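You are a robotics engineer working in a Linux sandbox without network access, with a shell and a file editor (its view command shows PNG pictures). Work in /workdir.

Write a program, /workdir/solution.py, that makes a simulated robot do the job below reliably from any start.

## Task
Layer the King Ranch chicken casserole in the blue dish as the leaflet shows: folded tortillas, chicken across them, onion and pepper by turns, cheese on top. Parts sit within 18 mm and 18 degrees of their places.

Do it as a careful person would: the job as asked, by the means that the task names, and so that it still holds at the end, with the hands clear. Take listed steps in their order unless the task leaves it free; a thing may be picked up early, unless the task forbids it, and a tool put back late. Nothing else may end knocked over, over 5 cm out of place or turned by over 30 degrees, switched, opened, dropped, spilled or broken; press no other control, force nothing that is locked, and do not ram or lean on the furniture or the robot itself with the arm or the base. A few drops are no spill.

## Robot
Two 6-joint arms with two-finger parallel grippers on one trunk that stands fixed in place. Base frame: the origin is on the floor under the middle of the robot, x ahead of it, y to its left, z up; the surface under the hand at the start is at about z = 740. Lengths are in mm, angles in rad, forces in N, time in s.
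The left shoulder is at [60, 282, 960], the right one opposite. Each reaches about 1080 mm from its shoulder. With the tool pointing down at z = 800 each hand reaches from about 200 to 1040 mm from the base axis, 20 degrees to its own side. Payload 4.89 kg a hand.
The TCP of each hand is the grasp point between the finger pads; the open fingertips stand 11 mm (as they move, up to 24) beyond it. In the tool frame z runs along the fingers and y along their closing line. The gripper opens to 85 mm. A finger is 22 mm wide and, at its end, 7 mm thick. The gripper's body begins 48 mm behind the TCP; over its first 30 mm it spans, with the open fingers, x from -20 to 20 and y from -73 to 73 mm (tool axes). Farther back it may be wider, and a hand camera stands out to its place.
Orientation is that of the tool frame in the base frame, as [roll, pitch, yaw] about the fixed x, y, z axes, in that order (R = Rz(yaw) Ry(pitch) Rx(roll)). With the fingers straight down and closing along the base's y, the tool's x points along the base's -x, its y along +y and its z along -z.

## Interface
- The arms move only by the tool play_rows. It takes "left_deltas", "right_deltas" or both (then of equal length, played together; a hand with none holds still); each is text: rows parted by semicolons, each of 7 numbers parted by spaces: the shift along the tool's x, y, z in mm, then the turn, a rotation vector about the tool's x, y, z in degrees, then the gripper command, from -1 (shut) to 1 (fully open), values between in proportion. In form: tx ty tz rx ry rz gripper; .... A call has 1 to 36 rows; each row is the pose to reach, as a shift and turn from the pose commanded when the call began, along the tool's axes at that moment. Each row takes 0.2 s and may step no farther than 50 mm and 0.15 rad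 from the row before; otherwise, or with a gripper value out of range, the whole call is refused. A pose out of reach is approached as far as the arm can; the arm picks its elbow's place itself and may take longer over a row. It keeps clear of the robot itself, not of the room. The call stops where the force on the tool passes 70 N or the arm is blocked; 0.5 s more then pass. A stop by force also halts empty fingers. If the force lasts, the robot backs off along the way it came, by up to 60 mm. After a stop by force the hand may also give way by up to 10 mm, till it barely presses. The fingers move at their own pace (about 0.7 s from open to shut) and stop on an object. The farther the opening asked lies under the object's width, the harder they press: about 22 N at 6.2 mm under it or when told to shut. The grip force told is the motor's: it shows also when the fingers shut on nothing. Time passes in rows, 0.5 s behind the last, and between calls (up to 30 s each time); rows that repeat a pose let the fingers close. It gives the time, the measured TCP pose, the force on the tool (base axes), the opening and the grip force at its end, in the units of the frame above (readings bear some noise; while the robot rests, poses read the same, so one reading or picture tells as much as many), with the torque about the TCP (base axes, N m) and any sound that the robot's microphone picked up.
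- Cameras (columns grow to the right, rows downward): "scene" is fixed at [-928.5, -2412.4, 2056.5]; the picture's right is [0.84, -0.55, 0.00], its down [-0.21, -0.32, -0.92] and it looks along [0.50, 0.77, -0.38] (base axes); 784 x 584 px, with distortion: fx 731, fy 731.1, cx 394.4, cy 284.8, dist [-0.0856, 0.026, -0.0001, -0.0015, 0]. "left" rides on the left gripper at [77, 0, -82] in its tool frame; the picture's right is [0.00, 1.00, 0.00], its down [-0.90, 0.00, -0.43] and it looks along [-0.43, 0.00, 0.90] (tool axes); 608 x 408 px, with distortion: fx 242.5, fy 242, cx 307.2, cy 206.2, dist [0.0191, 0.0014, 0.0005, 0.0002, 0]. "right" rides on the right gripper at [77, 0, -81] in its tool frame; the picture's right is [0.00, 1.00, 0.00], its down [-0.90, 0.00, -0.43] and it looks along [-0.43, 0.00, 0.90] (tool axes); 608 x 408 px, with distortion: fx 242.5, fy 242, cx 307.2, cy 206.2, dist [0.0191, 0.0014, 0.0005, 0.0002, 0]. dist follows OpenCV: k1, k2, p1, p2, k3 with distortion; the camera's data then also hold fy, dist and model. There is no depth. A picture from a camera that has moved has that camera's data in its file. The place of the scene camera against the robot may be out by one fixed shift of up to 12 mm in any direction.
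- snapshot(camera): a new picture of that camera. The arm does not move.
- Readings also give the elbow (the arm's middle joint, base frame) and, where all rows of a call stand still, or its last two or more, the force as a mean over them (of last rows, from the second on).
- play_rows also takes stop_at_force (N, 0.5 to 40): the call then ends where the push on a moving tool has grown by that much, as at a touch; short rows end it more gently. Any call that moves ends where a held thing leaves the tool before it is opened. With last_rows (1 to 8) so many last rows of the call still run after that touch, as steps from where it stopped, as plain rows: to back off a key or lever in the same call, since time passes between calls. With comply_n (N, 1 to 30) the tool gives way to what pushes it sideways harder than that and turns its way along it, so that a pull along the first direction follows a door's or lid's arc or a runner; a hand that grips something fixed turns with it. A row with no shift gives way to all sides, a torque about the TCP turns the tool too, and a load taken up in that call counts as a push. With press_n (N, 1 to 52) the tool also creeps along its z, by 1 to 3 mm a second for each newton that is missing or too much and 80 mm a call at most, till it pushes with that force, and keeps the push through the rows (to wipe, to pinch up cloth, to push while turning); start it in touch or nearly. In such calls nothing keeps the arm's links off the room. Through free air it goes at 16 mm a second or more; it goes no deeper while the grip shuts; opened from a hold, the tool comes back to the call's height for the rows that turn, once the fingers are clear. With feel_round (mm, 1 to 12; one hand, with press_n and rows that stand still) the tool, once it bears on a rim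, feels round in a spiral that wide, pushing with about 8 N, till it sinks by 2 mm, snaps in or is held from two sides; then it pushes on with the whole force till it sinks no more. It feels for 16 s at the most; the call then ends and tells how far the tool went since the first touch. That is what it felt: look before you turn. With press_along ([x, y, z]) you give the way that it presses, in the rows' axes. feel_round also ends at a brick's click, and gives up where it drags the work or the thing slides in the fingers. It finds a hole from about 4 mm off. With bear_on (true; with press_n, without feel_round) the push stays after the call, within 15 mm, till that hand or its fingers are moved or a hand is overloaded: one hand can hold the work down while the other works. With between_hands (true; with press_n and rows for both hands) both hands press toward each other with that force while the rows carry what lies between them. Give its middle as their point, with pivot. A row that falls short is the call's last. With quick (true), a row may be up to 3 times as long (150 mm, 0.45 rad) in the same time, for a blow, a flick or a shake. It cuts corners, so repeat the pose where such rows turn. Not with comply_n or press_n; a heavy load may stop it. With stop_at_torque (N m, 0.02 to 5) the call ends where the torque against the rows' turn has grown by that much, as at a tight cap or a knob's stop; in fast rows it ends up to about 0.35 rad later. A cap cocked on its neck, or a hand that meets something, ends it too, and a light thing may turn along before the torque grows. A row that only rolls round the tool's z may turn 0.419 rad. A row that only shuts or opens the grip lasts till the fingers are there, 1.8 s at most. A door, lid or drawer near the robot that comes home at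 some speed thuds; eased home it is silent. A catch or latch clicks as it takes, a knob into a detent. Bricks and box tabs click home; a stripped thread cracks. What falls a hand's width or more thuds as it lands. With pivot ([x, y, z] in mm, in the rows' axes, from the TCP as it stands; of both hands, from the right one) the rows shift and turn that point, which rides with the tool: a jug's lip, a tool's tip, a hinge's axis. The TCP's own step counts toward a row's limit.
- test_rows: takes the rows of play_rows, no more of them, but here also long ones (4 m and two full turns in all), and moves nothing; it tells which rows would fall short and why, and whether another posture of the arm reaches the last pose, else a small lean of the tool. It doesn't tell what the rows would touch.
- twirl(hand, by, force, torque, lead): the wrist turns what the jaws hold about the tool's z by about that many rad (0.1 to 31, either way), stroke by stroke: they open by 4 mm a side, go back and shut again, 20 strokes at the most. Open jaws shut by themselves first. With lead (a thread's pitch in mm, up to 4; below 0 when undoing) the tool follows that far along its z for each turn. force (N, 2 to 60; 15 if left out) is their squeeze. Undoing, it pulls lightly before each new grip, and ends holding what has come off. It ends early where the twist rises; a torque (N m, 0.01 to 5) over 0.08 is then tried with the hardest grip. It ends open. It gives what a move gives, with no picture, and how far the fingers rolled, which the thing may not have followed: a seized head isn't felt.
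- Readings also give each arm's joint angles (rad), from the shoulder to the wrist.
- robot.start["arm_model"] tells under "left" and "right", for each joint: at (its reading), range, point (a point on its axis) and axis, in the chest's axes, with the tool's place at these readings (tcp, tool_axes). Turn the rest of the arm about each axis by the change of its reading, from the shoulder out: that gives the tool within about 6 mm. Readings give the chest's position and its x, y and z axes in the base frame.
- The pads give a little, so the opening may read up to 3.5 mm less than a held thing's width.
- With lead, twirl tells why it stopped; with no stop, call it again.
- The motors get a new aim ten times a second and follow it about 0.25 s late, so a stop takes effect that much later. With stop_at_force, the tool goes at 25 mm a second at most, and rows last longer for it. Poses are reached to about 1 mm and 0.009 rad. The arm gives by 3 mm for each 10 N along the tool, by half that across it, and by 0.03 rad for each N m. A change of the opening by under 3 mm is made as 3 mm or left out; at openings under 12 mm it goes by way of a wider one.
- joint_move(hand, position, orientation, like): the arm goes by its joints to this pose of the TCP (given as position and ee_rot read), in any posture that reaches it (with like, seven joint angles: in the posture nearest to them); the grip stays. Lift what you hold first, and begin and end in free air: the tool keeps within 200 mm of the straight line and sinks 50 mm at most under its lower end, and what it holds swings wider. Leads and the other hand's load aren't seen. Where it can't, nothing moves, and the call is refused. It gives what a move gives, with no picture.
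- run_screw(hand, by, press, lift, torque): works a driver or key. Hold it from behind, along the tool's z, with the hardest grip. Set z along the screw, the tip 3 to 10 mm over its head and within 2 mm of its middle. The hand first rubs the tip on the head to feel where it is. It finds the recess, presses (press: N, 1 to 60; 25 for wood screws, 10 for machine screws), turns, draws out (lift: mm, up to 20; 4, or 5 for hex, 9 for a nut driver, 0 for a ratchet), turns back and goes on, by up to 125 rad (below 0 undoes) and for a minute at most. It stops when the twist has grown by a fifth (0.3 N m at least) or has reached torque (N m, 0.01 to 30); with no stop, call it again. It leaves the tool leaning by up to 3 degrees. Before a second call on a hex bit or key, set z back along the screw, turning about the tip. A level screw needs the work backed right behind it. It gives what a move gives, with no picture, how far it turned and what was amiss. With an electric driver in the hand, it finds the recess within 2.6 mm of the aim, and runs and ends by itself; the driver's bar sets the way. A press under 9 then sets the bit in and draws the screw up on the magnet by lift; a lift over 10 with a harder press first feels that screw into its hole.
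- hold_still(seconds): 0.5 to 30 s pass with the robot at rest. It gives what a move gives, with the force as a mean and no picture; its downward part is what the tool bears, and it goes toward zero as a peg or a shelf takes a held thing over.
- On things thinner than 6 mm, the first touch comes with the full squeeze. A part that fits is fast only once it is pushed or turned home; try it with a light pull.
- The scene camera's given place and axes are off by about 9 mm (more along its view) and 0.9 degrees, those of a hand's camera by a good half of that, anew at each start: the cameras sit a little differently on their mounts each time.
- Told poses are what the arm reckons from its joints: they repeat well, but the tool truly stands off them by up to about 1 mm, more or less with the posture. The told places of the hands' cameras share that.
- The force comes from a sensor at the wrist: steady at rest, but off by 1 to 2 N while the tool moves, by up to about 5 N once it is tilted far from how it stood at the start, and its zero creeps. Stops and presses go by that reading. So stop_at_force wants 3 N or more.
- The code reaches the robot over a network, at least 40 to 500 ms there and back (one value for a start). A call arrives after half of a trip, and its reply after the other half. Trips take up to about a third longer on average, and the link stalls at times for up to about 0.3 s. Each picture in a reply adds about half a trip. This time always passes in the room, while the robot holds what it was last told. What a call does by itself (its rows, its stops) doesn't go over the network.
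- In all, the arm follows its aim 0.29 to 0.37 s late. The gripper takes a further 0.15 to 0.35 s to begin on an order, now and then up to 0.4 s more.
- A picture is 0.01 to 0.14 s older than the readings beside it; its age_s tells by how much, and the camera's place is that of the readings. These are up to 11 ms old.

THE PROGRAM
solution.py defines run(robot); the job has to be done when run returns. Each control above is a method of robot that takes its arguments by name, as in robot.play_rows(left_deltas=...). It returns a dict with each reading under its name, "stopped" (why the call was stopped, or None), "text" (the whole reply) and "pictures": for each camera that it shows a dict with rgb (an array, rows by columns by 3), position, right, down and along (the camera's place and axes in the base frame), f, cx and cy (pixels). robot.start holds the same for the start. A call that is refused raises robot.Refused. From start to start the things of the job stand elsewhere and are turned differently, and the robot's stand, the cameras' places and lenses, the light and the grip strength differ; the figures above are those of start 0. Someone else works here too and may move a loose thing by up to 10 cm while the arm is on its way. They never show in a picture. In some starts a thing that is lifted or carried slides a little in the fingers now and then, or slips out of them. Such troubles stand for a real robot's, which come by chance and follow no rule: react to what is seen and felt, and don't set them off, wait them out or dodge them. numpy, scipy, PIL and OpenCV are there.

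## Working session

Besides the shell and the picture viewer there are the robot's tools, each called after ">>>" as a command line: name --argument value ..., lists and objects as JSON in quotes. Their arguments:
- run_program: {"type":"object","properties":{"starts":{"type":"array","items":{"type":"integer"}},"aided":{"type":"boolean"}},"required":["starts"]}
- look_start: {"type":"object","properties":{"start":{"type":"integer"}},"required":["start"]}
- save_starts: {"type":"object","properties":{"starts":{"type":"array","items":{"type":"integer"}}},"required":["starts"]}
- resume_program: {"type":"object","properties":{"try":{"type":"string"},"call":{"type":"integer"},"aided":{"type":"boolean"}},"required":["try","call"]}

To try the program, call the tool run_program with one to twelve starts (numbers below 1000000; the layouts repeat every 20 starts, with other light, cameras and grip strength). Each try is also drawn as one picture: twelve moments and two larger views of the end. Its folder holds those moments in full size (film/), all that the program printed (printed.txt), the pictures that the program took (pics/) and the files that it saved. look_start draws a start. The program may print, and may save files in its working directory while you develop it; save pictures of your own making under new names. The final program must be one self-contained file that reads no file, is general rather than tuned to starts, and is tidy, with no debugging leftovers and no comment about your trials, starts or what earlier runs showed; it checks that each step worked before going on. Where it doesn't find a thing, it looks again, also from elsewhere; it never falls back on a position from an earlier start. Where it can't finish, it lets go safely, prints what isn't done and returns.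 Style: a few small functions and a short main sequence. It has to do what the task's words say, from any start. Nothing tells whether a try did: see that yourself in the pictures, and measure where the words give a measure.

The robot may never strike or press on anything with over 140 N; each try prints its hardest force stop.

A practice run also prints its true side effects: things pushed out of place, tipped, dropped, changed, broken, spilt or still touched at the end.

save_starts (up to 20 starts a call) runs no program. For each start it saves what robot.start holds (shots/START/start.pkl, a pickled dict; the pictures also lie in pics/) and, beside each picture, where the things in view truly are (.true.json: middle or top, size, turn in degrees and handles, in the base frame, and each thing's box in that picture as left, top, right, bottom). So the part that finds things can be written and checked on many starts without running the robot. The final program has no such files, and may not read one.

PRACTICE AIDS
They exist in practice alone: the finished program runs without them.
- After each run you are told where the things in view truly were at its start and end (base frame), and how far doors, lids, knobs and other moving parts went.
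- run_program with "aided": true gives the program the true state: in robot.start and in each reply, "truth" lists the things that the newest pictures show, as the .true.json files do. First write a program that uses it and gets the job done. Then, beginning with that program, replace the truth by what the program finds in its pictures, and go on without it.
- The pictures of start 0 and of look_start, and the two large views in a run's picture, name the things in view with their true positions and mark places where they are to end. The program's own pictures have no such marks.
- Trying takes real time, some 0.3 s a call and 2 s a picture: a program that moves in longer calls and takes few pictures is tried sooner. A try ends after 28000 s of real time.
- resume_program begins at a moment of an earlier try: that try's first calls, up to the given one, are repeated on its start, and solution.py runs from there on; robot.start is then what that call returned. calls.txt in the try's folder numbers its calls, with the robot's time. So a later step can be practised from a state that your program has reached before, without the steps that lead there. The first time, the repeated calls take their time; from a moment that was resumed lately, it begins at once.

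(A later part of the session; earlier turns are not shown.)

```bash
cd /workdir/dev; wc -l *.py build.sh; cat build.sh; cat p1_geom.py p2_shapes.py p3_see.py
```

```text
   10 data.py
   63 debug.py
   49 lib.py
   83 p1_geom.py
  148 p2_shapes.py
  154 p3_see.py
  126 p4_find.py
  115 p5_arm.py
   90 p6_plan.py
  240 p7_work.py
   55 tour.py
    2 build.sh
 1135 total
#!/bin/bash
cd /workdir/dev; cat p[0-9]_*.py > ../solution.py; [ "$1" = clean ] || cat debug.py >> ../solution.py; python -c "import ast;ast.parse(open('../solution.py').read())"; wc -l ../solution.py
"""Layer the King Ranch chicken casserole in the blue dish, as the leaflet shows."""
from collections import namedtuple
from functools import lru_cache
from itertools import product

import cv2
import numpy as np
from scipy.ndimage import gaussian_filter1d
from scipy.spatial import cKDTree
from scipy.spatial.transform import Rotation

TABLE = 740.0
DOWN = np.diag([-1.0, 1.0, -1.0, 1.0])


# ---------------------------------------------------------------- geometry

@lru_cache(maxsize=1024)
def turned(*angles):
    return Rotation.from_euler("ZYX", angles, degrees=True).as_matrix()


def pose(at=(0, 0, 0), yaw=0.0, pitch=0.0, roll=0.0):
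    """A 4 x 4 pose from a position and turns in degrees about z, y and x."""
    matrix = np.eye(4)
    matrix[:3, :3], matrix[:3, 3] = turned(float(yaw), float(pitch), float(roll)), at
    return matrix


def twist(step):
    """A 4 x 4 pose from a shift (mm) and a rotation vector (degrees)."""
    matrix = pose(step[:3])
    matrix[:3, :3] = Rotation.from_rotvec(step[3:], degrees=True).as_matrix()
    return matrix


def untwist(matrix):
    return np.r_[matrix[:3, 3], Rotation.from_matrix(matrix[:3, :3]).as_rotvec(degrees=True)]


def carry(matrix, points):
    return points @ matrix[:3, :3].T + matrix[:3, 3]


def wrap(degrees):
    return (degrees + 180) % 360 - 180


def heading(vector):
    return np.degrees(np.arctan2(vector[1], vector[0]))


def unit(vectors):
    return vectors / np.maximum(np.linalg.norm(vectors, axis=-1, keepdims=True), 1e-9)


def tilt(matrix):
    return np.degrees(np.arccos(min(1.0, abs(matrix[2, 2]))))


def arc(radius, first, last, centre=(0, 0), count=24):
    angles = np.radians(np.linspace(first, last, count))
    return np.c_[np.cos(angles), np.sin(angles)] * radius + centre


def rounded(length, width, radius=0.5):
    x, y = length / 2 - radius, width / 2 - radius
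    corners = ((x, y), (-x, y), (-x, -y), (x, -y))
    return np.vstack([arc(radius, 90 * i, 90 * i + 90, c, 6) for i, c in enumerate(corners)])


def resample(corners, step):
    """Evenly spaced points round a closed polygon."""
    ring = np.vstack([corners, corners[:1]])
    run = np.r_[0, np.cumsum(np.linalg.norm(np.diff(ring, axis=0), axis=1))]
    at = np.linspace(0, run[-1], int(run[-1] / step), endpoint=False)
    return np.c_[np.interp(at, run, ring[:, 0]), np.interp(at, run, ring[:, 1])]


def outward(outline):
    """The normals of an anticlockwise outline."""
    along = unit(np.roll(outline, -1, 0) - np.roll(outline, 1, 0))
    return np.c_[along[:, 1], -along[:, 0]]


# ---------------------------------------------------------------- shapes

class Shape:
    """An outline in the x-y plane, extruded along z about its middle.

    profile lists the boxes (z, half length, lowest y, highest y) that the outline is scaled into
    for a body with rounded sides. tint weighs the logarithms of red, green and blue into a channel
    in which the body is brighter than what lies round it.
    """

    def __init__(self, corners, height, tint=None, profile=None, hole=None):
        self.outline, self.height, self.tint = resample(corners, 2.0), height, tint
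        (x, y), (half, high), low = self.outline.T, self.outline.max(0), self.outline[:, 1].min()
        levels = np.linspace(-height / 2, height / 2, 4)
        self.rings = np.array([np.c_[x * length / half, np.interp(y, (low, high), span), np.full(len(x), z)]
                               for z, length, *span in profile or [(z, half, low, high) for z in levels]])
        self.hull = np.vstack([np.insert(self.outline[::2], 2, z, 1) for z in levels])
        self.extent = np.abs(self.hull).max(0)
        self.origin = corners.min(0) - 30
        inside = np.zeros(np.ceil(np.ptp(corners, axis=0) * 2 + 120).astype(int)[::-1], np.uint8)
        polygons = [np.rint((p - self.origin) * 2).astype(np.int32) for p in (corners, hole) if p is not None]
        cv2.fillPoly(inside, polygons, 1)
        self.field = (cv2.distanceTransform(1 - inside, cv2.DIST_L2, 5)
                      - cv2.distanceTransform(inside, cv2.DIST_L2, 5)) / 2

    def gap(self, points):
        """The distance of points from the body, negative inside and 30 mm at the most."""
        cells = np.rint((points[..., :2] - self.origin) * 2).astype(int)
        cells = np.clip(cells, 0, np.array(self.field.shape[::-1]) - 1)
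        side, face = self.field[cells[..., 1], cells[..., 0]], np.abs(points[..., 2]) - self.height / 2
        outside = np.hypot(np.maximum(side, 0), np.maximum(face, 0))
        return np.minimum(outside + np.minimum(np.maximum(side, face), 0), 30)


class Food(Shape):
    """A kind of part.

    colour is the logarithm of its green and its blue over its red, less the sauce's. Its seats are
    where the jaws can take it: (a pose with y across the part, the width there, how poor a hold it is).
    """

    def __init__(self, name, colour, seats, *args, **kwargs):
        super().__init__(*args, **kwargs)
        self.name, self.colour, self.seats = name, np.array(colour), seats


class Solid:
    """A shape at a pose."""

    def __init__(self, shape, at):
        self.shape, self.pose = shape, at

    @property
    def centre(self):
        return self.pose[:3, 3]

    def hull(self):
        return carry(self.pose, self.shape.hull)

    def gap(self, points):
        return self.shape.gap((points - self.centre) @ self.pose[:3, :3])


def gap(points, solids):
    """The distance of each point from the table or the nearest of the solids."""
    nearest = np.minimum(points[..., 2] - TABLE, 30.0)
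    for solid in solids:
        local = (points - solid.centre) @ solid.pose[:3, :3]
        near = (np.abs(local) < solid.shape.extent + 15).all(-1)
        if near.any():
            nearest[near] = np.minimum(nearest[near], solid.shape.gap(local[near]))
    return nearest


def oval(length, width, power):
    circle = arc(1, 0, 360, count=61)[:-1]
    return np.sign(circle) * np.abs(circle) ** (2 / power) * (length / 2, width / 2)


def seats(width, shifts, yaw=0, poorness=0):
    return [(pose(yaw=yaw) @ pose((x, 0, 0)), width, poorness + abs(x) / 6) for x in shifts]


# Each food has its length along x; onion and pepper bulge toward -y, a tortilla's flap opens to +y.
PEPPER_OUTLINE = np.vstack([arc(74, 230, 310, (0, 61.5)), arc(65, 310, 230, (0, 61.5))])
PEPPER_SEATS = [(pose((0, 61.5, 0), turn) @ pose((0, -69.5, 0)), 9, abs(turn) / 8)
                for turn in (0, 12, -12, 24, -24, 34, -34)]
TORTILLA = Food("tortilla", (0.13, 0.17), seats(50, (0, 15, -15, 32, -32)),
                np.vstack([arc(70.5, -21, 21), arc(70.5, 159, 201)]), 14, tint=(-3.0, 3.25, 0),
                profile=[(-5.5, 70.4, -23, 25.3), (-1, 67.7, -25.1, 25.1), (2.7, 62.5, -23.6, 22.5)])
CHICKEN = Food("chicken", (0.04, 0.05), seats(45, (0, 10, -10, 20, -20)),
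               oval(114.5, 46.4, 2.8), 18, tint=(0.8, 0.2, 0),
               profile=[(-8, 56.3, -22, 22), (-3, 57.3, -23.2, 23.2), (3, 57.3, -23.2, 23.2), (8, 54.3, -21, 21)])
ONION = Food("onion", (0.21, 0.45), seats(44, (0, 6, -6)), arc(44, 180, 360, (0, 22)), 14, tint=(-2.0, 1.9, 0.4))
GREEN_PEPPER = Food("green pepper", (0.46, 0.12), PEPPER_SEATS, PEPPER_OUTLINE, 14, tint=(-1.2, 1.5, -0.3))
RED_PEPPER = Food("red pepper", (-0.71, -0.58), PEPPER_SEATS, PEPPER_OUTLINE, 14, tint=(1.2, -1.2, 0))
CHEESE = Food("cheese", (-0.16, -0.7), seats(50, (0, 13, -13, 26, -26)) + seats(76, (0, 12, -12), 90, 2),
              rounded(76, 50), 10, tint=(0.9, 0.1, -0.8))
PEPPERS = (GREEN_PEPPER, RED_PEPPER)
FOODS = (TORTILLA, CHICKEN, ONION, *PEPPERS, CHEESE)

DISH = Shape(rounded(186, 286, 22), 72, tint=(-0.7, 0, 0.7), hole=rounded(166, 266, 12),
             profile=[(-36, 90, -140, 140), (-30, 93, -143, 143), (31, 93, -143, 143), (35, 91, -141, 141)])
SAUCE = Shape(rounded(166, 266, 12), 8, tint=(0.7, 0, -0.7), profile=[(4, 83, -133, 133)])
HANDLE = Shape(rounded(80, 26), 12)
BOARD = Shape(rounded(360, 820, 10), 14, tint=(1.5, -2.5, 0))
LEAFLET = Shape(rounded(297, 420), 80, tint=(-1, 0, 1.1), profile=[(40, 148.5, -210, 210)])

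# The leaflet's layers: the height of the layer's underside over the dish's foot, and each
# part's x, y and turn about the dish's middle. Places next to a wall come first.
RECIPE = (
    (8, [(TORTILLA, 0, y, 0) for y in (96, -96, 32, -32)]),
    (22, [(CHICKEN, x, y, 90) for y in (62, -62) for x in (34, -34)]),
    (40, [(ONION, 0, 98, 0), (GREEN_PEPPER, 0, 49, 0), (ONION, 0, -98, 0), (RED_PEPPER, 0, -49, 0), (ONION, 0, 0, 0)]),
    (54, [(CHEESE, 0, y, 90) for y in (88, -88, 0)]),
)

FLANK = np.array([[0, 0, 1, 0], [1, 0, 0, 0], [0, 1, 0, 0], [0, 0, 0, 1.0]])
CAMERA_AT = np.array([77.0, 0.0, -82.0])
HOUSING = np.vstack([np.insert(resample(rounded(166, 90), 10) + (22, 0), 2, z, 1) for z in (-74, -110, -160)]
                    + [np.insert(arc(70, 0, 345), 2, z, 1) for z in (-200, -250, -300)])


def fingertip(opening):
    """How far the fingertips stand beyond the TCP: they swing on 57.5 mm links."""
    return np.sqrt(57.5 ** 2 - (opening / 2 - 5.5) ** 2) - 33


@lru_cache(maxsize=None)
def fingers(opening):
    """The pads and their linkages in the tool frame, for a whole number of millimetres."""
    root = (opening / 2, fingertip(opening))
    pad = np.array([(0, 0), (0, -38), (12, -38), (12, -6.5), (7, -6), (7, 0)]) + root
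    link = np.array([(0, -38), (-3, -46), (0, 0), (0, 0), (0, 0), (32, -52), (27, -44), (13, -38)]) + root
    link[2:5] = (5, -72), (5, -90), (67, root[1] - 95)
    shapes = Shape(pad, 22), Shape(link, 36)
    return [Solid(shape, pose(yaw=yaw) @ FLANK) for shape in shapes for yaw in (0, 180)]


@lru_cache(maxsize=None)
def hand(opening):
    """Points on the outside of the hand, in the tool frame."""
    corners = [(x, side * (opening / 2 + y), fingertip(opening) - z) for x in (-11, 0, 11) for side in (1, -1)
               for y, z in ((0, 0), (7, 0), (12, 6.5))]
    points = np.vstack([finger.hull() for finger in fingers(opening)])
    return np.vstack([corners, points[(np.abs(points[:, 1]) > opening / 2 + 2) | (points[:, 2] > 0)], HOUSING])


# ---------------------------------------------------------------- seeing

class View:
    """A hand camera's picture, with the pose of the camera and the pixels that the hand hides."""

    def __init__(self, picture, tool, opening, correction, cast, bias=0):
        self.picture, self.cast = picture, cast
        self.told = pose(np.subtract(picture["position"], bias))
        self.told[:3, :3] = Rotation.from_matrix(
            np.c_[picture["right"], picture["down"], picture["along"]]).as_matrix()
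        self.pose = self.told @ correction
        self.log = np.log(cv2.GaussianBlur(picture["rgb"].astype(np.float32), (0, 0), 0.8) + 10)
        hidden = np.zeros(self.log.shape[:2], np.uint8)
        for finger in fingers(round(opening)):
            hidden |= self.silhouette(finger.shape, tool @ finger.pose)[0]
        hidden[-45:] = 1
        self.clear = 1 - cv2.dilate(hidden, np.ones((15, 15), np.uint8), borderValue=1)

    def project(self, points, camera=None):
        camera = self.pose if camera is None else camera
        local = (points - camera[:3, 3]) @ camera[:3, :3]
        x, y = np.moveaxis(np.clip(local[..., :2] / np.maximum(local[..., 2:], 1), -4, 4), -1, 0)
        lens, square = self.picture, x * x + y * y
        k1, k2, p1, p2, k3 = lens["dist"]
        scale = 1 + square * (k1 + square * (k2 + square * k3))
        return np.stack([lens["cx"] + lens["f"] * (x * scale + 2 * p1 * x * y + p2 * (square + 2 * x * x)),
                         lens["cy"] + lens["fy"] * (y * scale + 2 * p2 * x * y + p1 * (square + 2 * y * y))], -1)

    def shows(self, point):
        local = (point - self.pose[:3, 3]) @ self.pose[:3, :3]
        return 60 < local[2] < 600 and sample(self.clear, self.project(point)[None, None]).any()

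    def colour(self, solid):
        """The solid's green and blue over its red, as logarithms; None where glare hides them."""
        inside = self.log[(self.silhouette(solid.shape, solid.pose)[0] & self.clear) > 0]
        unclipped = inside[inside.max(1) < np.log(258)]
        if len(unclipped) <= len(inside) * 0.4:
            return None
        return np.median(unclipped[:, 1:] - unclipped[:, :1], 0) - self.cast

    def silhouette(self, shape, at):
        """The mask that the shape covers, and the pixels of its skin."""
        rings = self.project(carry(at, shape.rings))
        mask = np.zeros(self.log.shape[:2], np.uint8)
        for share in np.linspace(0, len(rings) - 1, 5 * len(rings) - 4):
            lower, weight = int(share), share % 1
            ring = rings[lower] * (1 - weight) + rings[min(lower + 1, len(rings) - 1)] * weight
            cv2.fillPoly(mask, [np.rint(ring * 8).astype(np.int32)], 1, shift=3)
        return cv2.morphologyEx(mask, cv2.MORPH_CLOSE, np.ones((3, 3), np.uint8)), rings.reshape(-1, 2)


def sample(image, pixels):
    pixels = pixels.astype(np.float32)
    return cv2.remap(image, pixels[..., 0], pixels[..., 1], cv2.INTER_LINEAR, borderMode=cv2.BORDER_REPLICATE)


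def in_sight(points, eye, solids):
    """Which points can be seen from the eye past the solids."""
    rays = points[:, None] + unit(eye - points)[:, None] * np.arange(6, 120, 4)[:, None]
    return gap(rays, solids).min(1) > 0.5


class Edges:
    """Where a view shows the edges that a solid's silhouette should have, within reach (mm)."""

    def __init__(self, view, solid, reach, blockers):
        mask, pixels = view.silhouette(solid.shape, solid.pose)
        contours = cv2.findContours(mask, cv2.RETR_EXTERNAL, cv2.CHAIN_APPROX_NONE)[0]
        contour = max(contours, key=len)[::-1, 0].astype(float) if contours else np.zeros((1, 2))
        normals = outward(gaussian_filter1d(contour, 2, axis=0, mode="wrap"))[::3]
        nearest = cKDTree(pixels).query(contour[::3] + normals)[1]
        per_mm = view.picture["f"] / max((solid.centre - view.pose[:3, 3]) @ view.pose[:3, 2], 60)
        span = int(reach * per_mm) + 3
        steps = np.arange(-span, span + 1)
        lines = pixels[nearest, None] + normals[:, None] * steps[:, None]
        channel = sample(view.log, lines) @ np.float32(solid.shape.tint)
        channel = gaussian_filter1d(channel, 0.7, axis=0, mode="wrap")
        clear = sample(view.clear, lines)
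        fall = -gaussian_filter1d(channel, 1.0, axis=1, order=1, mode="nearest") * clear
        likely = np.maximum(fall, 0) * np.exp(-2 * (steps / span) ** 2)
        near_peak = np.abs(steps - steps[likely.argmax(1), None]) <= 2
        weights = np.maximum(fall, 1e-6) ** 3 * near_peak
        shift = (weights * steps).sum(1) / weights.sum(1)
        anchors = solid.shape.rings.reshape(-1, 3)[nearest]
        seen = (clear[:, span] > 0) & (sample(view.clear, contour[None, ::3])[0] > 0)
        seen &= in_sight(carry(solid.pose, anchors), view.pose[:3, 3], blockers)
        self.view, self.share = view, seen.mean() * (len(contour) > 30)
        self.anchors, self.normals = anchors[seen], normals[seen]
        self.found = (pixels[nearest] + normals * shift[:, None])[seen]
        self.strength = np.clip((fall * near_peak).max(1) / 0.04, 0, 1)[seen]

    def misfit(self, at, camera=None):
        return ((self.view.project(carry(at, self.anchors), camera) - self.found) * self.normals).sum(1)


def solve(misfit, weights, values, slack, scale):
    """Robust least squares for values that are expected to lie within about slack of zero."""
    first = misfit(values)
    slopes = np.array([(misfit(values + 0.1 * step) - first) / 0.1 for step in np.eye(len(values))]).T
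    prior, change = np.diag(4 / np.square(slack)), np.zeros(len(values))
    for softness in (3, 2, 1, 1):
        trust = weights / (scale ** 2 + ((first + slopes @ change) / softness) ** 2) / 4
        change = -np.linalg.solve((slopes.T * trust) @ slopes + prior, slopes.T @ (trust * first) + prior @ values)
    return values + change


def fit(solid, views, blockers, slack, reaches=(12, 9, 6, 5, 4, 3, 3)):
    """The solid moved onto its edges in the views, and the share of its outline that agrees."""
    def moved(values):
        return solid.pose @ twist(values[:6])

    def misfit(values):
        at = moved(values)
        return np.concatenate([e.misfit(at) for e in edges]) + values[6]

    values = np.zeros(7)
    for reach in reaches:
        edges = [Edges(view, Solid(solid.shape, moved(values)), reach, blockers) for view in views]
        strength = np.concatenate([e.strength for e in edges])
        stiff = np.r_[1, 1, 1, 0.05, 0.05, 1, 1] if reach > 5 else 1
        values = solve(misfit, strength, values, np.r_[slack, 0.5] * stiff, 0.3 + reach / 4)
    agreement = (strength / (1 + (misfit(values) / 1.8) ** 4)).sum() / max(len(strength), 1)
    return Solid(solid.shape, moved(values)), agreement * min(1, max(e.share for e in edges) / 0.5)


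def furniture(dish):
    """The dish's wall, sauce and handles, and the board that it stands on."""
    parts = ((DISH, (0, 0, 36)), (SAUCE, (0, 0, 4)), (HANDLE, (0, 153, 60)), (HANDLE, (0, -153, 60)),
             (BOARD, (70, 0, -7)))
    return [Solid(shape, dish @ pose(at)) for shape, at in parts]


def calibrate(views, dish):
    """Fit the dish's place and the error of the camera's mount together to views of the dish."""
    def placed(values):
        return dish @ pose((*values[:2], 0), values[2])

    def misfit(values):
        solids, correction = furniture(placed(values)), twist(values[3:9])
        return np.concatenate([e.misfit(solids[i].pose, e.view.told @ correction) + values[9 + i]
                               for i, e in edges])

    values = np.zeros(11)
    for reach in (20, 20, 14, 9, 6, 4, 3, 2):
        wall, sauce, *rest = furniture(placed(values))
        for view in views:
            view.pose = view.told @ twist(values[3:9])
        edges = [(i, Edges(view, solid, reach, blockers)) for view in views
                 for i, (solid, blockers) in enumerate(((wall, rest[:2]), (sauce, [wall])))]
        strength = np.concatenate([e.strength for _, e in edges])
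        values = solve(misfit, strength, values, np.r_[30, 30, 10, 7, 7, 12, 0.8, 0.8, 0.8, 1, 1], 0.3 + reach / 4)
    return placed(values), twist(values[3:9]), np.mean(np.abs(misfit(values)) < 1.6)
```

```bash
cd /workdir/dev; cat p4_find.py p5_arm.py p6_plan.py
```

```text
# ---------------------------------------------------------------- finding

CELL = 3.0


@lru_cache(maxsize=None)
def template(shape, yaw):
    """The slopes that the shape's outline leaves in a plan view."""
    outline = shape.outline @ pose(yaw=yaw)[:2, :2].T
    half = int(np.hypot(*shape.extent[:2]) / CELL) + 1
    slopes = np.zeros((2 * half + 1, 2 * half + 1, 2), np.float32)
    np.add.at(slopes, tuple(np.rint(outline / CELL).astype(int).T + half), -outward(outline) / len(outline))
    return slopes


def scan(view, shapes, low, high, hidden=()):
    """Rough poses (score, solid) of the shapes in a box, seen in a plan view at the box's floor."""
    grid = np.stack(np.meshgrid(*(np.arange(low[i], high[i], CELL) for i in (0, 1)), low[2], indexing="ij"), -1)
    grid = grid[:, :, 0]
    pixels, clear = view.project(grid), view.clear.copy()
    for solid in hidden:
        clear &= 1 - view.silhouette(solid.shape, solid.pose)[0]
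    valid = (sample(clear, pixels) > 0) & (np.linalg.norm(grid - view.pose[:3, 3], axis=-1) < 650)
    if valid.sum() < 100:
        return []
    window = np.ix_(*(np.arange(at.min(), at.max() + 1) for at in np.nonzero(valid)))
    plan = cv2.GaussianBlur(sample(view.log, pixels)[window], (0, 0), 0.9)
    guesses = []
    for shape in shapes:
        slopes = np.stack(np.gradient(plan @ np.float32(shape.tint)), -1)
        slopes *= valid[window][..., None] / np.sqrt((slopes ** 2).sum(-1, keepdims=True) + 0.06 ** 2)
        half = len(template(shape, 0)) // 2
        slopes = np.pad(slopes, ((half, half), (half, half), (0, 0)))
        yaws = range(0, 360 if shape in (ONION, *PEPPERS) else 180, 10)
        scores = np.array([cv2.matchTemplate(slopes, template(shape, yaw), cv2.TM_CCORR) for yaw in yaws])
        best = scores.max(0)
        for i, j in np.argwhere((best > 0.4) & (best == cv2.dilate(best, np.ones((15, 15))))):
            guesses.append((best[i, j], Solid(shape, pose(grid[window][i, j], yaws[scores[:, i, j].argmax()]))))
    return sorted(guesses, key=lambda guess: -guess[0])


def colour_match(view, solid):
    """1 where the picture has the food's colour inside its outline, falling toward 0 for others."""
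    colour = view.colour(solid)
    if colour is None:
        return 0.0 if solid.shape in PEPPERS else 0.9
    spread = np.array([0.03, 0.1]) + 0.2 * np.abs(solid.shape.colour)
    return np.exp(-max(0, np.linalg.norm((colour - solid.shape.colour) / spread) - 1.3) ** 2 / 4)


def flap_outward(part, views):
    """The tortilla turned so that the curved edge of its flap lies toward +y."""
    def crease(at):
        lines = np.stack([arc(radius, 35, 145, (0, -50), 40) for radius in np.arange(64, 78)], 1)
        total = 0
        for view in views:
            pixels = view.project(carry(at, np.insert(lines, 2, 5, 2)))
            bend = gaussian_filter1d(sample(view.log, pixels).mean(2), 1.2, axis=1, order=2)[:, 3:-3]
            total += (np.abs(gaussian_filter1d(bend, 1.5, axis=0)).max(1) * sample(view.clear, pixels).min(1)).sum()
        return total

    return Solid(TORTILLA, max((part.pose, part.pose @ pose(yaw=180)), key=crease))


def refine(guess, eye, views, fixed):
    """The best fit of a rough guess: flat, leaning over the board's edge, or a pepper on its back."""
    def at_height(z):
        at = guess.pose.copy()
        at[:3, 3] += (guess.centre - eye) * (z - guess.centre[2]) / (guess.centre[2] - eye[2])
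        return at

    shape, board = guess.shape, fixed[4]
    flat, free = (20, 20, 1, 1, 1, 20), (20, 20, 15, 40, 25, 20)
    floor = TABLE + (BOARD.height if board.gap(np.r_[guess.centre[:2], board.centre[2]]) < 0 else 0)
    starts = [(at_height(floor + shape.height / 2), flat, 0.03), (at_height(floor + shape.height / 2), free, 0)]
    ring = np.insert(arc(10, 0, 345) + guess.centre[:2], 2, board.centre[2], 1)
    if abs(board.gap(ring).mean()) < 29:
        downhill = pose(yaw=15 * board.gap(ring).argmax())
        leaning = at_height(TABLE + 17)
        leaning[:3, :3] = (downhill @ pose(pitch=22) @ downhill.T @ leaning)[:3, :3]
        starts.append((leaning, free, 0))
    if shape in PEPPERS:
        starts += [(at_height(floor + 12) @ pose(roll=roll), (20, 5, 20, 10, 20, 10), 0) for roll in (90, -90)]
    best = (0, guess)
    for at, slack, bonus in starts:
        part, agreement = fit(Solid(shape, at), views, fixed[:1], slack)
        sunk = max(-board.gap(part.hull()).min(), TABLE - part.hull()[:, 2].min(), 2) - 2
        part.pose[2, 3] += sunk
        best = max(best, (agreement + bonus - 0.02 * sunk, part), key=lambda option: option[0])
        if best[0] > 0.99 or best[0] < 0.25 and shape not in PEPPERS:
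            break
    return best[0] * max(colour_match(view, best[1]) for view in views), best[1]


def overlap(one, other):
    outlines = [cv2.convexHull(np.float32(part.hull()[:, :2])) for part in (one, other)]
    return cv2.intersectConvexConvex(*outlines)[0] > 0.55 * min(map(cv2.contourArea, outlines))


def find(views, low, high, fixed):
    """The loose parts that the views show in a box, the surest first."""
    guesses = [(score * colour_match(view, guess) ** 0.5, guess, view) for view in views
               for score, guess in scan(view, FOODS, low, high, fixed[:1] + fixed[5:])]
    fitted, tried = [], []
    for score, guess, view in sorted(guesses, key=lambda entry: -entry[0]):
        seeing = [v for v in views if v is view or v.shows(guess.centre)]
        repeat = sum(guess.shape is old.shape and np.linalg.norm(guess.centre - old.centre) < 15 for old in tried)
        if score < 0.55 or repeat > 1 or any(sure > 0.85 and overlap(guess, part) for sure, part in fitted):
            continue
        tried.append(guess)
        fitted.append(refine(guess, view.pose[:3, 3], seeing, fixed))
    parts = []
    for sure, part in sorted(fitted, key=lambda entry: -entry[0]):
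        if sure > 0.72 and not any(overlap(part, other) for other in parts):
            parts.append(flap_outward(part, views) if part.shape is TORTILLA else part)
            parts[-1].sure = sure
    return parts


def find_leaflet(views, dish):
    """The leaflet that leans behind the board."""
    guesses = [dish @ pose((275, y, -12), pitch=-60) @ pose((148.5, 0, -40)) for y in (0, -100, 100)]
    fits = [fit(Solid(LEAFLET, at), views, [], (30, 60, 20, 0.1, 0.1, 0.1), (60, 50, 40, 25, 15, 8, 5)) for at in guesses]
    return max(fits, key=lambda result: result[1])[0]


# ---------------------------------------------------------------- moving

CRUISE = TABLE + 102
WIDE = 85


class Stuck(Exception):
    """The job cannot go on."""


def lean_and_yaw(tool):
    """A tool's turn, split into its lean from straight down (a rotation vector) and its yaw."""
    axis = np.cross((0, 0, -1), tool[:3, 2])
    lean = unit(axis) * np.degrees(np.arctan2(np.linalg.norm(axis), -tool[2, 2]))
    return lean, heading((twist(np.r_[0, 0, 0, -lean]) @ tool @ DOWN)[:3, 0])


def line(start, goal, step=40.0):
    """Poses from start to goal, short enough apart for a row each."""
    move = untwist(np.linalg.inv(start) @ goal)
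    count = int(max(np.linalg.norm(move[:3]) / step, np.linalg.norm(move[3:]) / 7)) + 1
    return [start @ twist(move * i / count) for i in range(1, count + 1)]


class Arm:
    """One arm with its gripper and its camera."""

    def __init__(self, robot, side):
        self.robot, self.side, self.sign = robot, side, 1 if side == "left" else -1
        self.base = np.add(robot.start["chest position"], (60, 420 * self.sign, 0))
        self.rest = pose(self.base + (290, -30 * self.sign, 110)) @ DOWN
        self.correction, self.cast, self.bias = np.eye(4), 0, np.zeros(3)
        self.wall, self.asked, self.load = np.inf, WIDE, None
        self.read(robot.start)

    def read(self, reply):
        self.pose = pose(reply[f"{self.side}_position"] - self.bias, *np.degrees(reply[f"{self.side}_ee_rot"][::-1]))
        self.opening, self.squeeze = reply[f"{self.side}_gripper_width"], reply[f"{self.side}_gripper_force"]

    def posture(self, tool):
        """Where the forearm ends, seen from the arm's base, the arm's bearing, and the wrist's roll."""
        centre = carry(tool, np.array([0, 0, -242.0])) - self.base
        bearing = np.arctan2(centre[1], centre[0]) + self.sign * np.arcsin(133.5 / max(np.hypot(*centre[:2]), 134))
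        normal = np.array([-np.sin(bearing), np.cos(bearing), 0])
        link = unit(np.cross(tool[:3, 2], normal))
        roll = np.degrees(np.arctan2(link @ tool[:3, 1], -link @ tool[:3, 0]))
        return centre - 100 * link + 133.5 * self.sign * normal, np.degrees(bearing), roll

    def reaches(self, tool):
        end, _, roll = self.posture(tool)
        return (np.linalg.norm(end) < 805 and np.hypot(*end[:2]) > 110 and abs(roll) < 163
                and end[1] + self.base[1] < self.wall - 82 and end[2] + self.base[2] > CRUISE + 10)

    def play(self, poses, **options):
        """Go through the poses; False if the arm was stopped on the way."""
        for first in range(0, len(poses), 36):
            here = np.linalg.inv(self.pose)
            rows = ";".join(" ".join(f"{value:.3f}" for value in (*untwist(here @ at), self.asked / 42.5 - 1))
                            for at in poses[first:first + 36])
            reply = self.robot.play_rows(**{f"{self.side}_deltas": rows}, **options)
            self.read(reply)
            if reply["stopped"]:
                return False
        return True

    def grip(self, opening):
        self.asked = min(opening, WIDE)
        self.play([self.pose] * 2)

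    def holds(self):
        return self.squeeze > 1.2 and self.opening > self.asked + 0.3

    def raised(self, tool):
        """The pose straight above this one at which hand and load pass over the dish."""
        points = hand(50) if self.load is None else np.vstack([hand(50), self.load.hull()])
        return pose((0, 0, max(0, CRUISE - carry(tool, points)[:, 2].min()))) @ tool

    def travel(self, goal):
        """Go up, across and down to the goal, turning the way that the wrist allows."""
        ends = np.array([np.r_[at[:3, 3], *lean_and_yaw(at)] for at in (self.raised(self.pose), self.raised(goal))])
        for end, at in zip(ends, (self.pose, goal)):
            _, bearing, roll = self.posture(at)
            end[6] = bearing - roll + wrap(end[6] - bearing + roll)
        change = ends[1] - ends[0]
        count = int(max(np.linalg.norm(change[:3]) / 42, (np.linalg.norm(change[3:6]) + abs(change[6])) / 7)) + 1
        across = [self.raised(twist(at[:6]) @ pose(yaw=at[6]) @ DOWN) for at in np.linspace(*ends, count + 1)]
        poses = line(self.pose, across[0]) + across + line(across[-1], goal) + [goal]
        return self.play(poses) and np.linalg.norm(self.pose[:3, 3] - goal[:3, 3]) < 12

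    def ease(self, goal):
        """Go straight to the goal, slowly at the end, stopping at a touch; tells how far short it ended."""
        way = goal[:3, 3] - self.pose[:3, 3]
        near = pose(-unit(way) * min(18, np.linalg.norm(way))) @ goal
        if not self.play(line(self.pose, near, 30) + line(near, goal, 2) + [goal], stop_at_force=4):
            self.play([pose(-unit(way) * 1.5) @ self.pose] * 2)
        return np.linalg.norm(goal[:3, 3] - self.pose[:3, 3])

    def snapshot(self):
        picture = self.robot.snapshot(camera=self.side)["pictures"][self.side]
        return View(picture, self.pose, min(self.opening, WIDE), self.correction, self.cast, self.bias)

    def look(self, point, stations):
        """Views of a point from camera stations (x, y, z from the point, yaw), leaning where reach is short."""
        views = []
        for *offset, yaw in stations:
            tools = [pose(point, pitch=pitch, roll=roll) @ pose(offset) @ pose(yaw=yaw) @ DOWN @ pose(-CAMERA_AT)
                     for pitch, roll in ((0, 0), (-10, 0), (0, 10), (-20, 0), (-10, 10), (-30, 0), (0, 20), (-20, 20))]
            tool = next((tool for tool in map(self.raised, tools) if self.reaches(tool)), None)
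            if tool is not None:
                self.asked = WIDE
                self.travel(tool)
                views.append(self.snapshot())
        return views


# ---------------------------------------------------------------- planning

Grasp = namedtuple("Grasp", "cost tool width opening held goal")
Release = namedtuple("Release", "cost tool part")
LET_GO = 5


def tightness(points, obstacles):
    """Infinite where the points touch something, and else the higher the less room they have."""
    if gap(points, obstacles).min() < 1.3:
        return np.inf
    return 1.5 * max(0, 6 - gap(points + (0, 0, 5), obstacles).min())


def around(at, solids):
    """The solids that a hand working at this pose could meet."""
    return [solid for solid in solids
            if np.linalg.norm(solid.centre - at[:3, 3]) < 130 + np.linalg.norm(solid.shape.extent)]


def plan_release(arm, held, width, goal, obstacles, budget=40.0):
    """The best way to let go of a held part at its goal: leaning, shifted or higher where room is short."""
    to_tool = np.linalg.inv(held.pose)
    along = (goal @ to_tool)[:3, 0]
    across = unit(np.cross((0, 0, 1), along))
    on_edge = abs(held.pose[2, 2]) < 0.5
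    leans = (40, -40) if on_edge else (0, 5, -5, 10, -10, 15, -15, 20, -20)
    options = [(0.6 * abs(shift) + 0.25 * abs(lean) + 0.6 * abs(pitch) + 0.35 * drop, shift, lean, pitch, drop)
               for shift, lean, pitch, drop in product((0, 2.5, -2.5, 5, -5, 8, -8), leans, (0, 12, -12),
                                                       (1.5, 4.5, 8, 12))]
    obstacles = around(goal, obstacles)
    if not on_edge and abs(arm.posture(goal @ to_tool)[2]) > 165:
        return None
    best = Release(budget, None, None)
    for cost, shift, lean, pitch, drop in sorted(options):
        if cost >= best.cost:
            break
        part = Solid(held.shape, twist(np.r_[goal[:3, 3] + across * shift, along * lean + across * pitch])
                     @ pose(-goal[:3, 3]) @ goal)
        part.pose[2, 3] += goal[2, 3] - held.shape.height / 2 + drop - part.hull()[:, 2].min()
        tool = part.pose @ to_tool
        if arm.reaches(tool):
            cost += tightness(np.vstack([carry(tool, hand(min(round(width) + LET_GO, WIDE))), part.hull()]), obstacles)
            if cost < best.cost and arm.reaches(pose((0, 0, 80)) @ tool):
                best = Release(cost, tool, part)
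    return best if best.part else None


def grasp_options(part):
    """All the ways to take a part, as (cost, seat, width, pitch, roll, depth, opening, flip)."""
    places = part.shape.seats
    if tilt(part.pose) > 55:
        upright = pose(roll=-90 * np.sign(part.pose[2, 1]))
        places = [(pose(seat[:3, 3]) @ upright, part.shape.height, 4.5 - poorness) for seat, _, poorness in places]
    half = part.shape.height / 2
    for (seat, width, poorness), pitch, roll, shallow, (spare, narrowness), flip in product(
            places, (0, 15, -15, 30, -30), (0, 5, -5, 10, -10, 16, -16, 24, -24), (-3, 0, 2, 4, 6, 8),
            ((14, 0), (9, 1.5), (6, 4)), (0, 180)):
        depth = half - 2.5 - shallow
        if half + depth - width / 2 * np.sin(np.radians(abs(roll))) > 4:
            cost = poorness + 0.12 * abs(pitch) + 0.3 * abs(roll) + 0.7 * abs(shallow) + narrowness
            yield cost, seat, width, pitch, roll, depth, min(width + spare, WIDE), flip


def plan_grasp(arm, part, obstacles, goals=(), budget=45.0):
    """The best way to take a part; with goals, the best from which it can also be laid at one of them."""
    best, releases, near = Grasp(budget, None, 0, 0, None, None), {}, around(part.pose, obstacles)
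    for cost, seat, width, pitch, roll, depth, opening, flip in sorted(grasp_options(part), key=lambda o: o[0]):
        if cost >= best.cost:
            break
        into_seat = pose(yaw=flip) @ DOWN @ pose((0, 0, depth - fingertip(width)))
        tool = part.pose @ seat @ pose(pitch=pitch, roll=roll) @ into_seat
        points = carry(tool, np.vstack([hand(opening), hand(width)[:18]]))
        cost += 0.06 * tilt(tool) + tightness(points, near)
        way = [-tool[:3, 2] * back for back in (12, 25, 40)] + [(0, 0, up) for up in (12, 25, 45)]
        if (cost >= best.cost or not arm.reaches(tool) or not arm.reaches(pose((0, 0, 80)) @ tool)
                or any(gap(points + step, near).min() < 1 for step in way)):
            continue
        held = Solid(part.shape, np.linalg.inv(seat @ pose(pitch=pitch) @ into_seat))
        for goal in goals:
            key = id(seat), pitch, flip, id(goal)
            if key not in releases:
                releases[key] = plan_release(arm, held, width, goal, obstacles, best.cost - cost)
            if releases[key] and cost + releases[key].cost < best.cost:
                best = Grasp(cost + releases[key].cost, tool, width, opening, held, goal)
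        if not goals:
            best = Grasp(cost, tool, width, opening, held, None)
    return best if best.held else None
```

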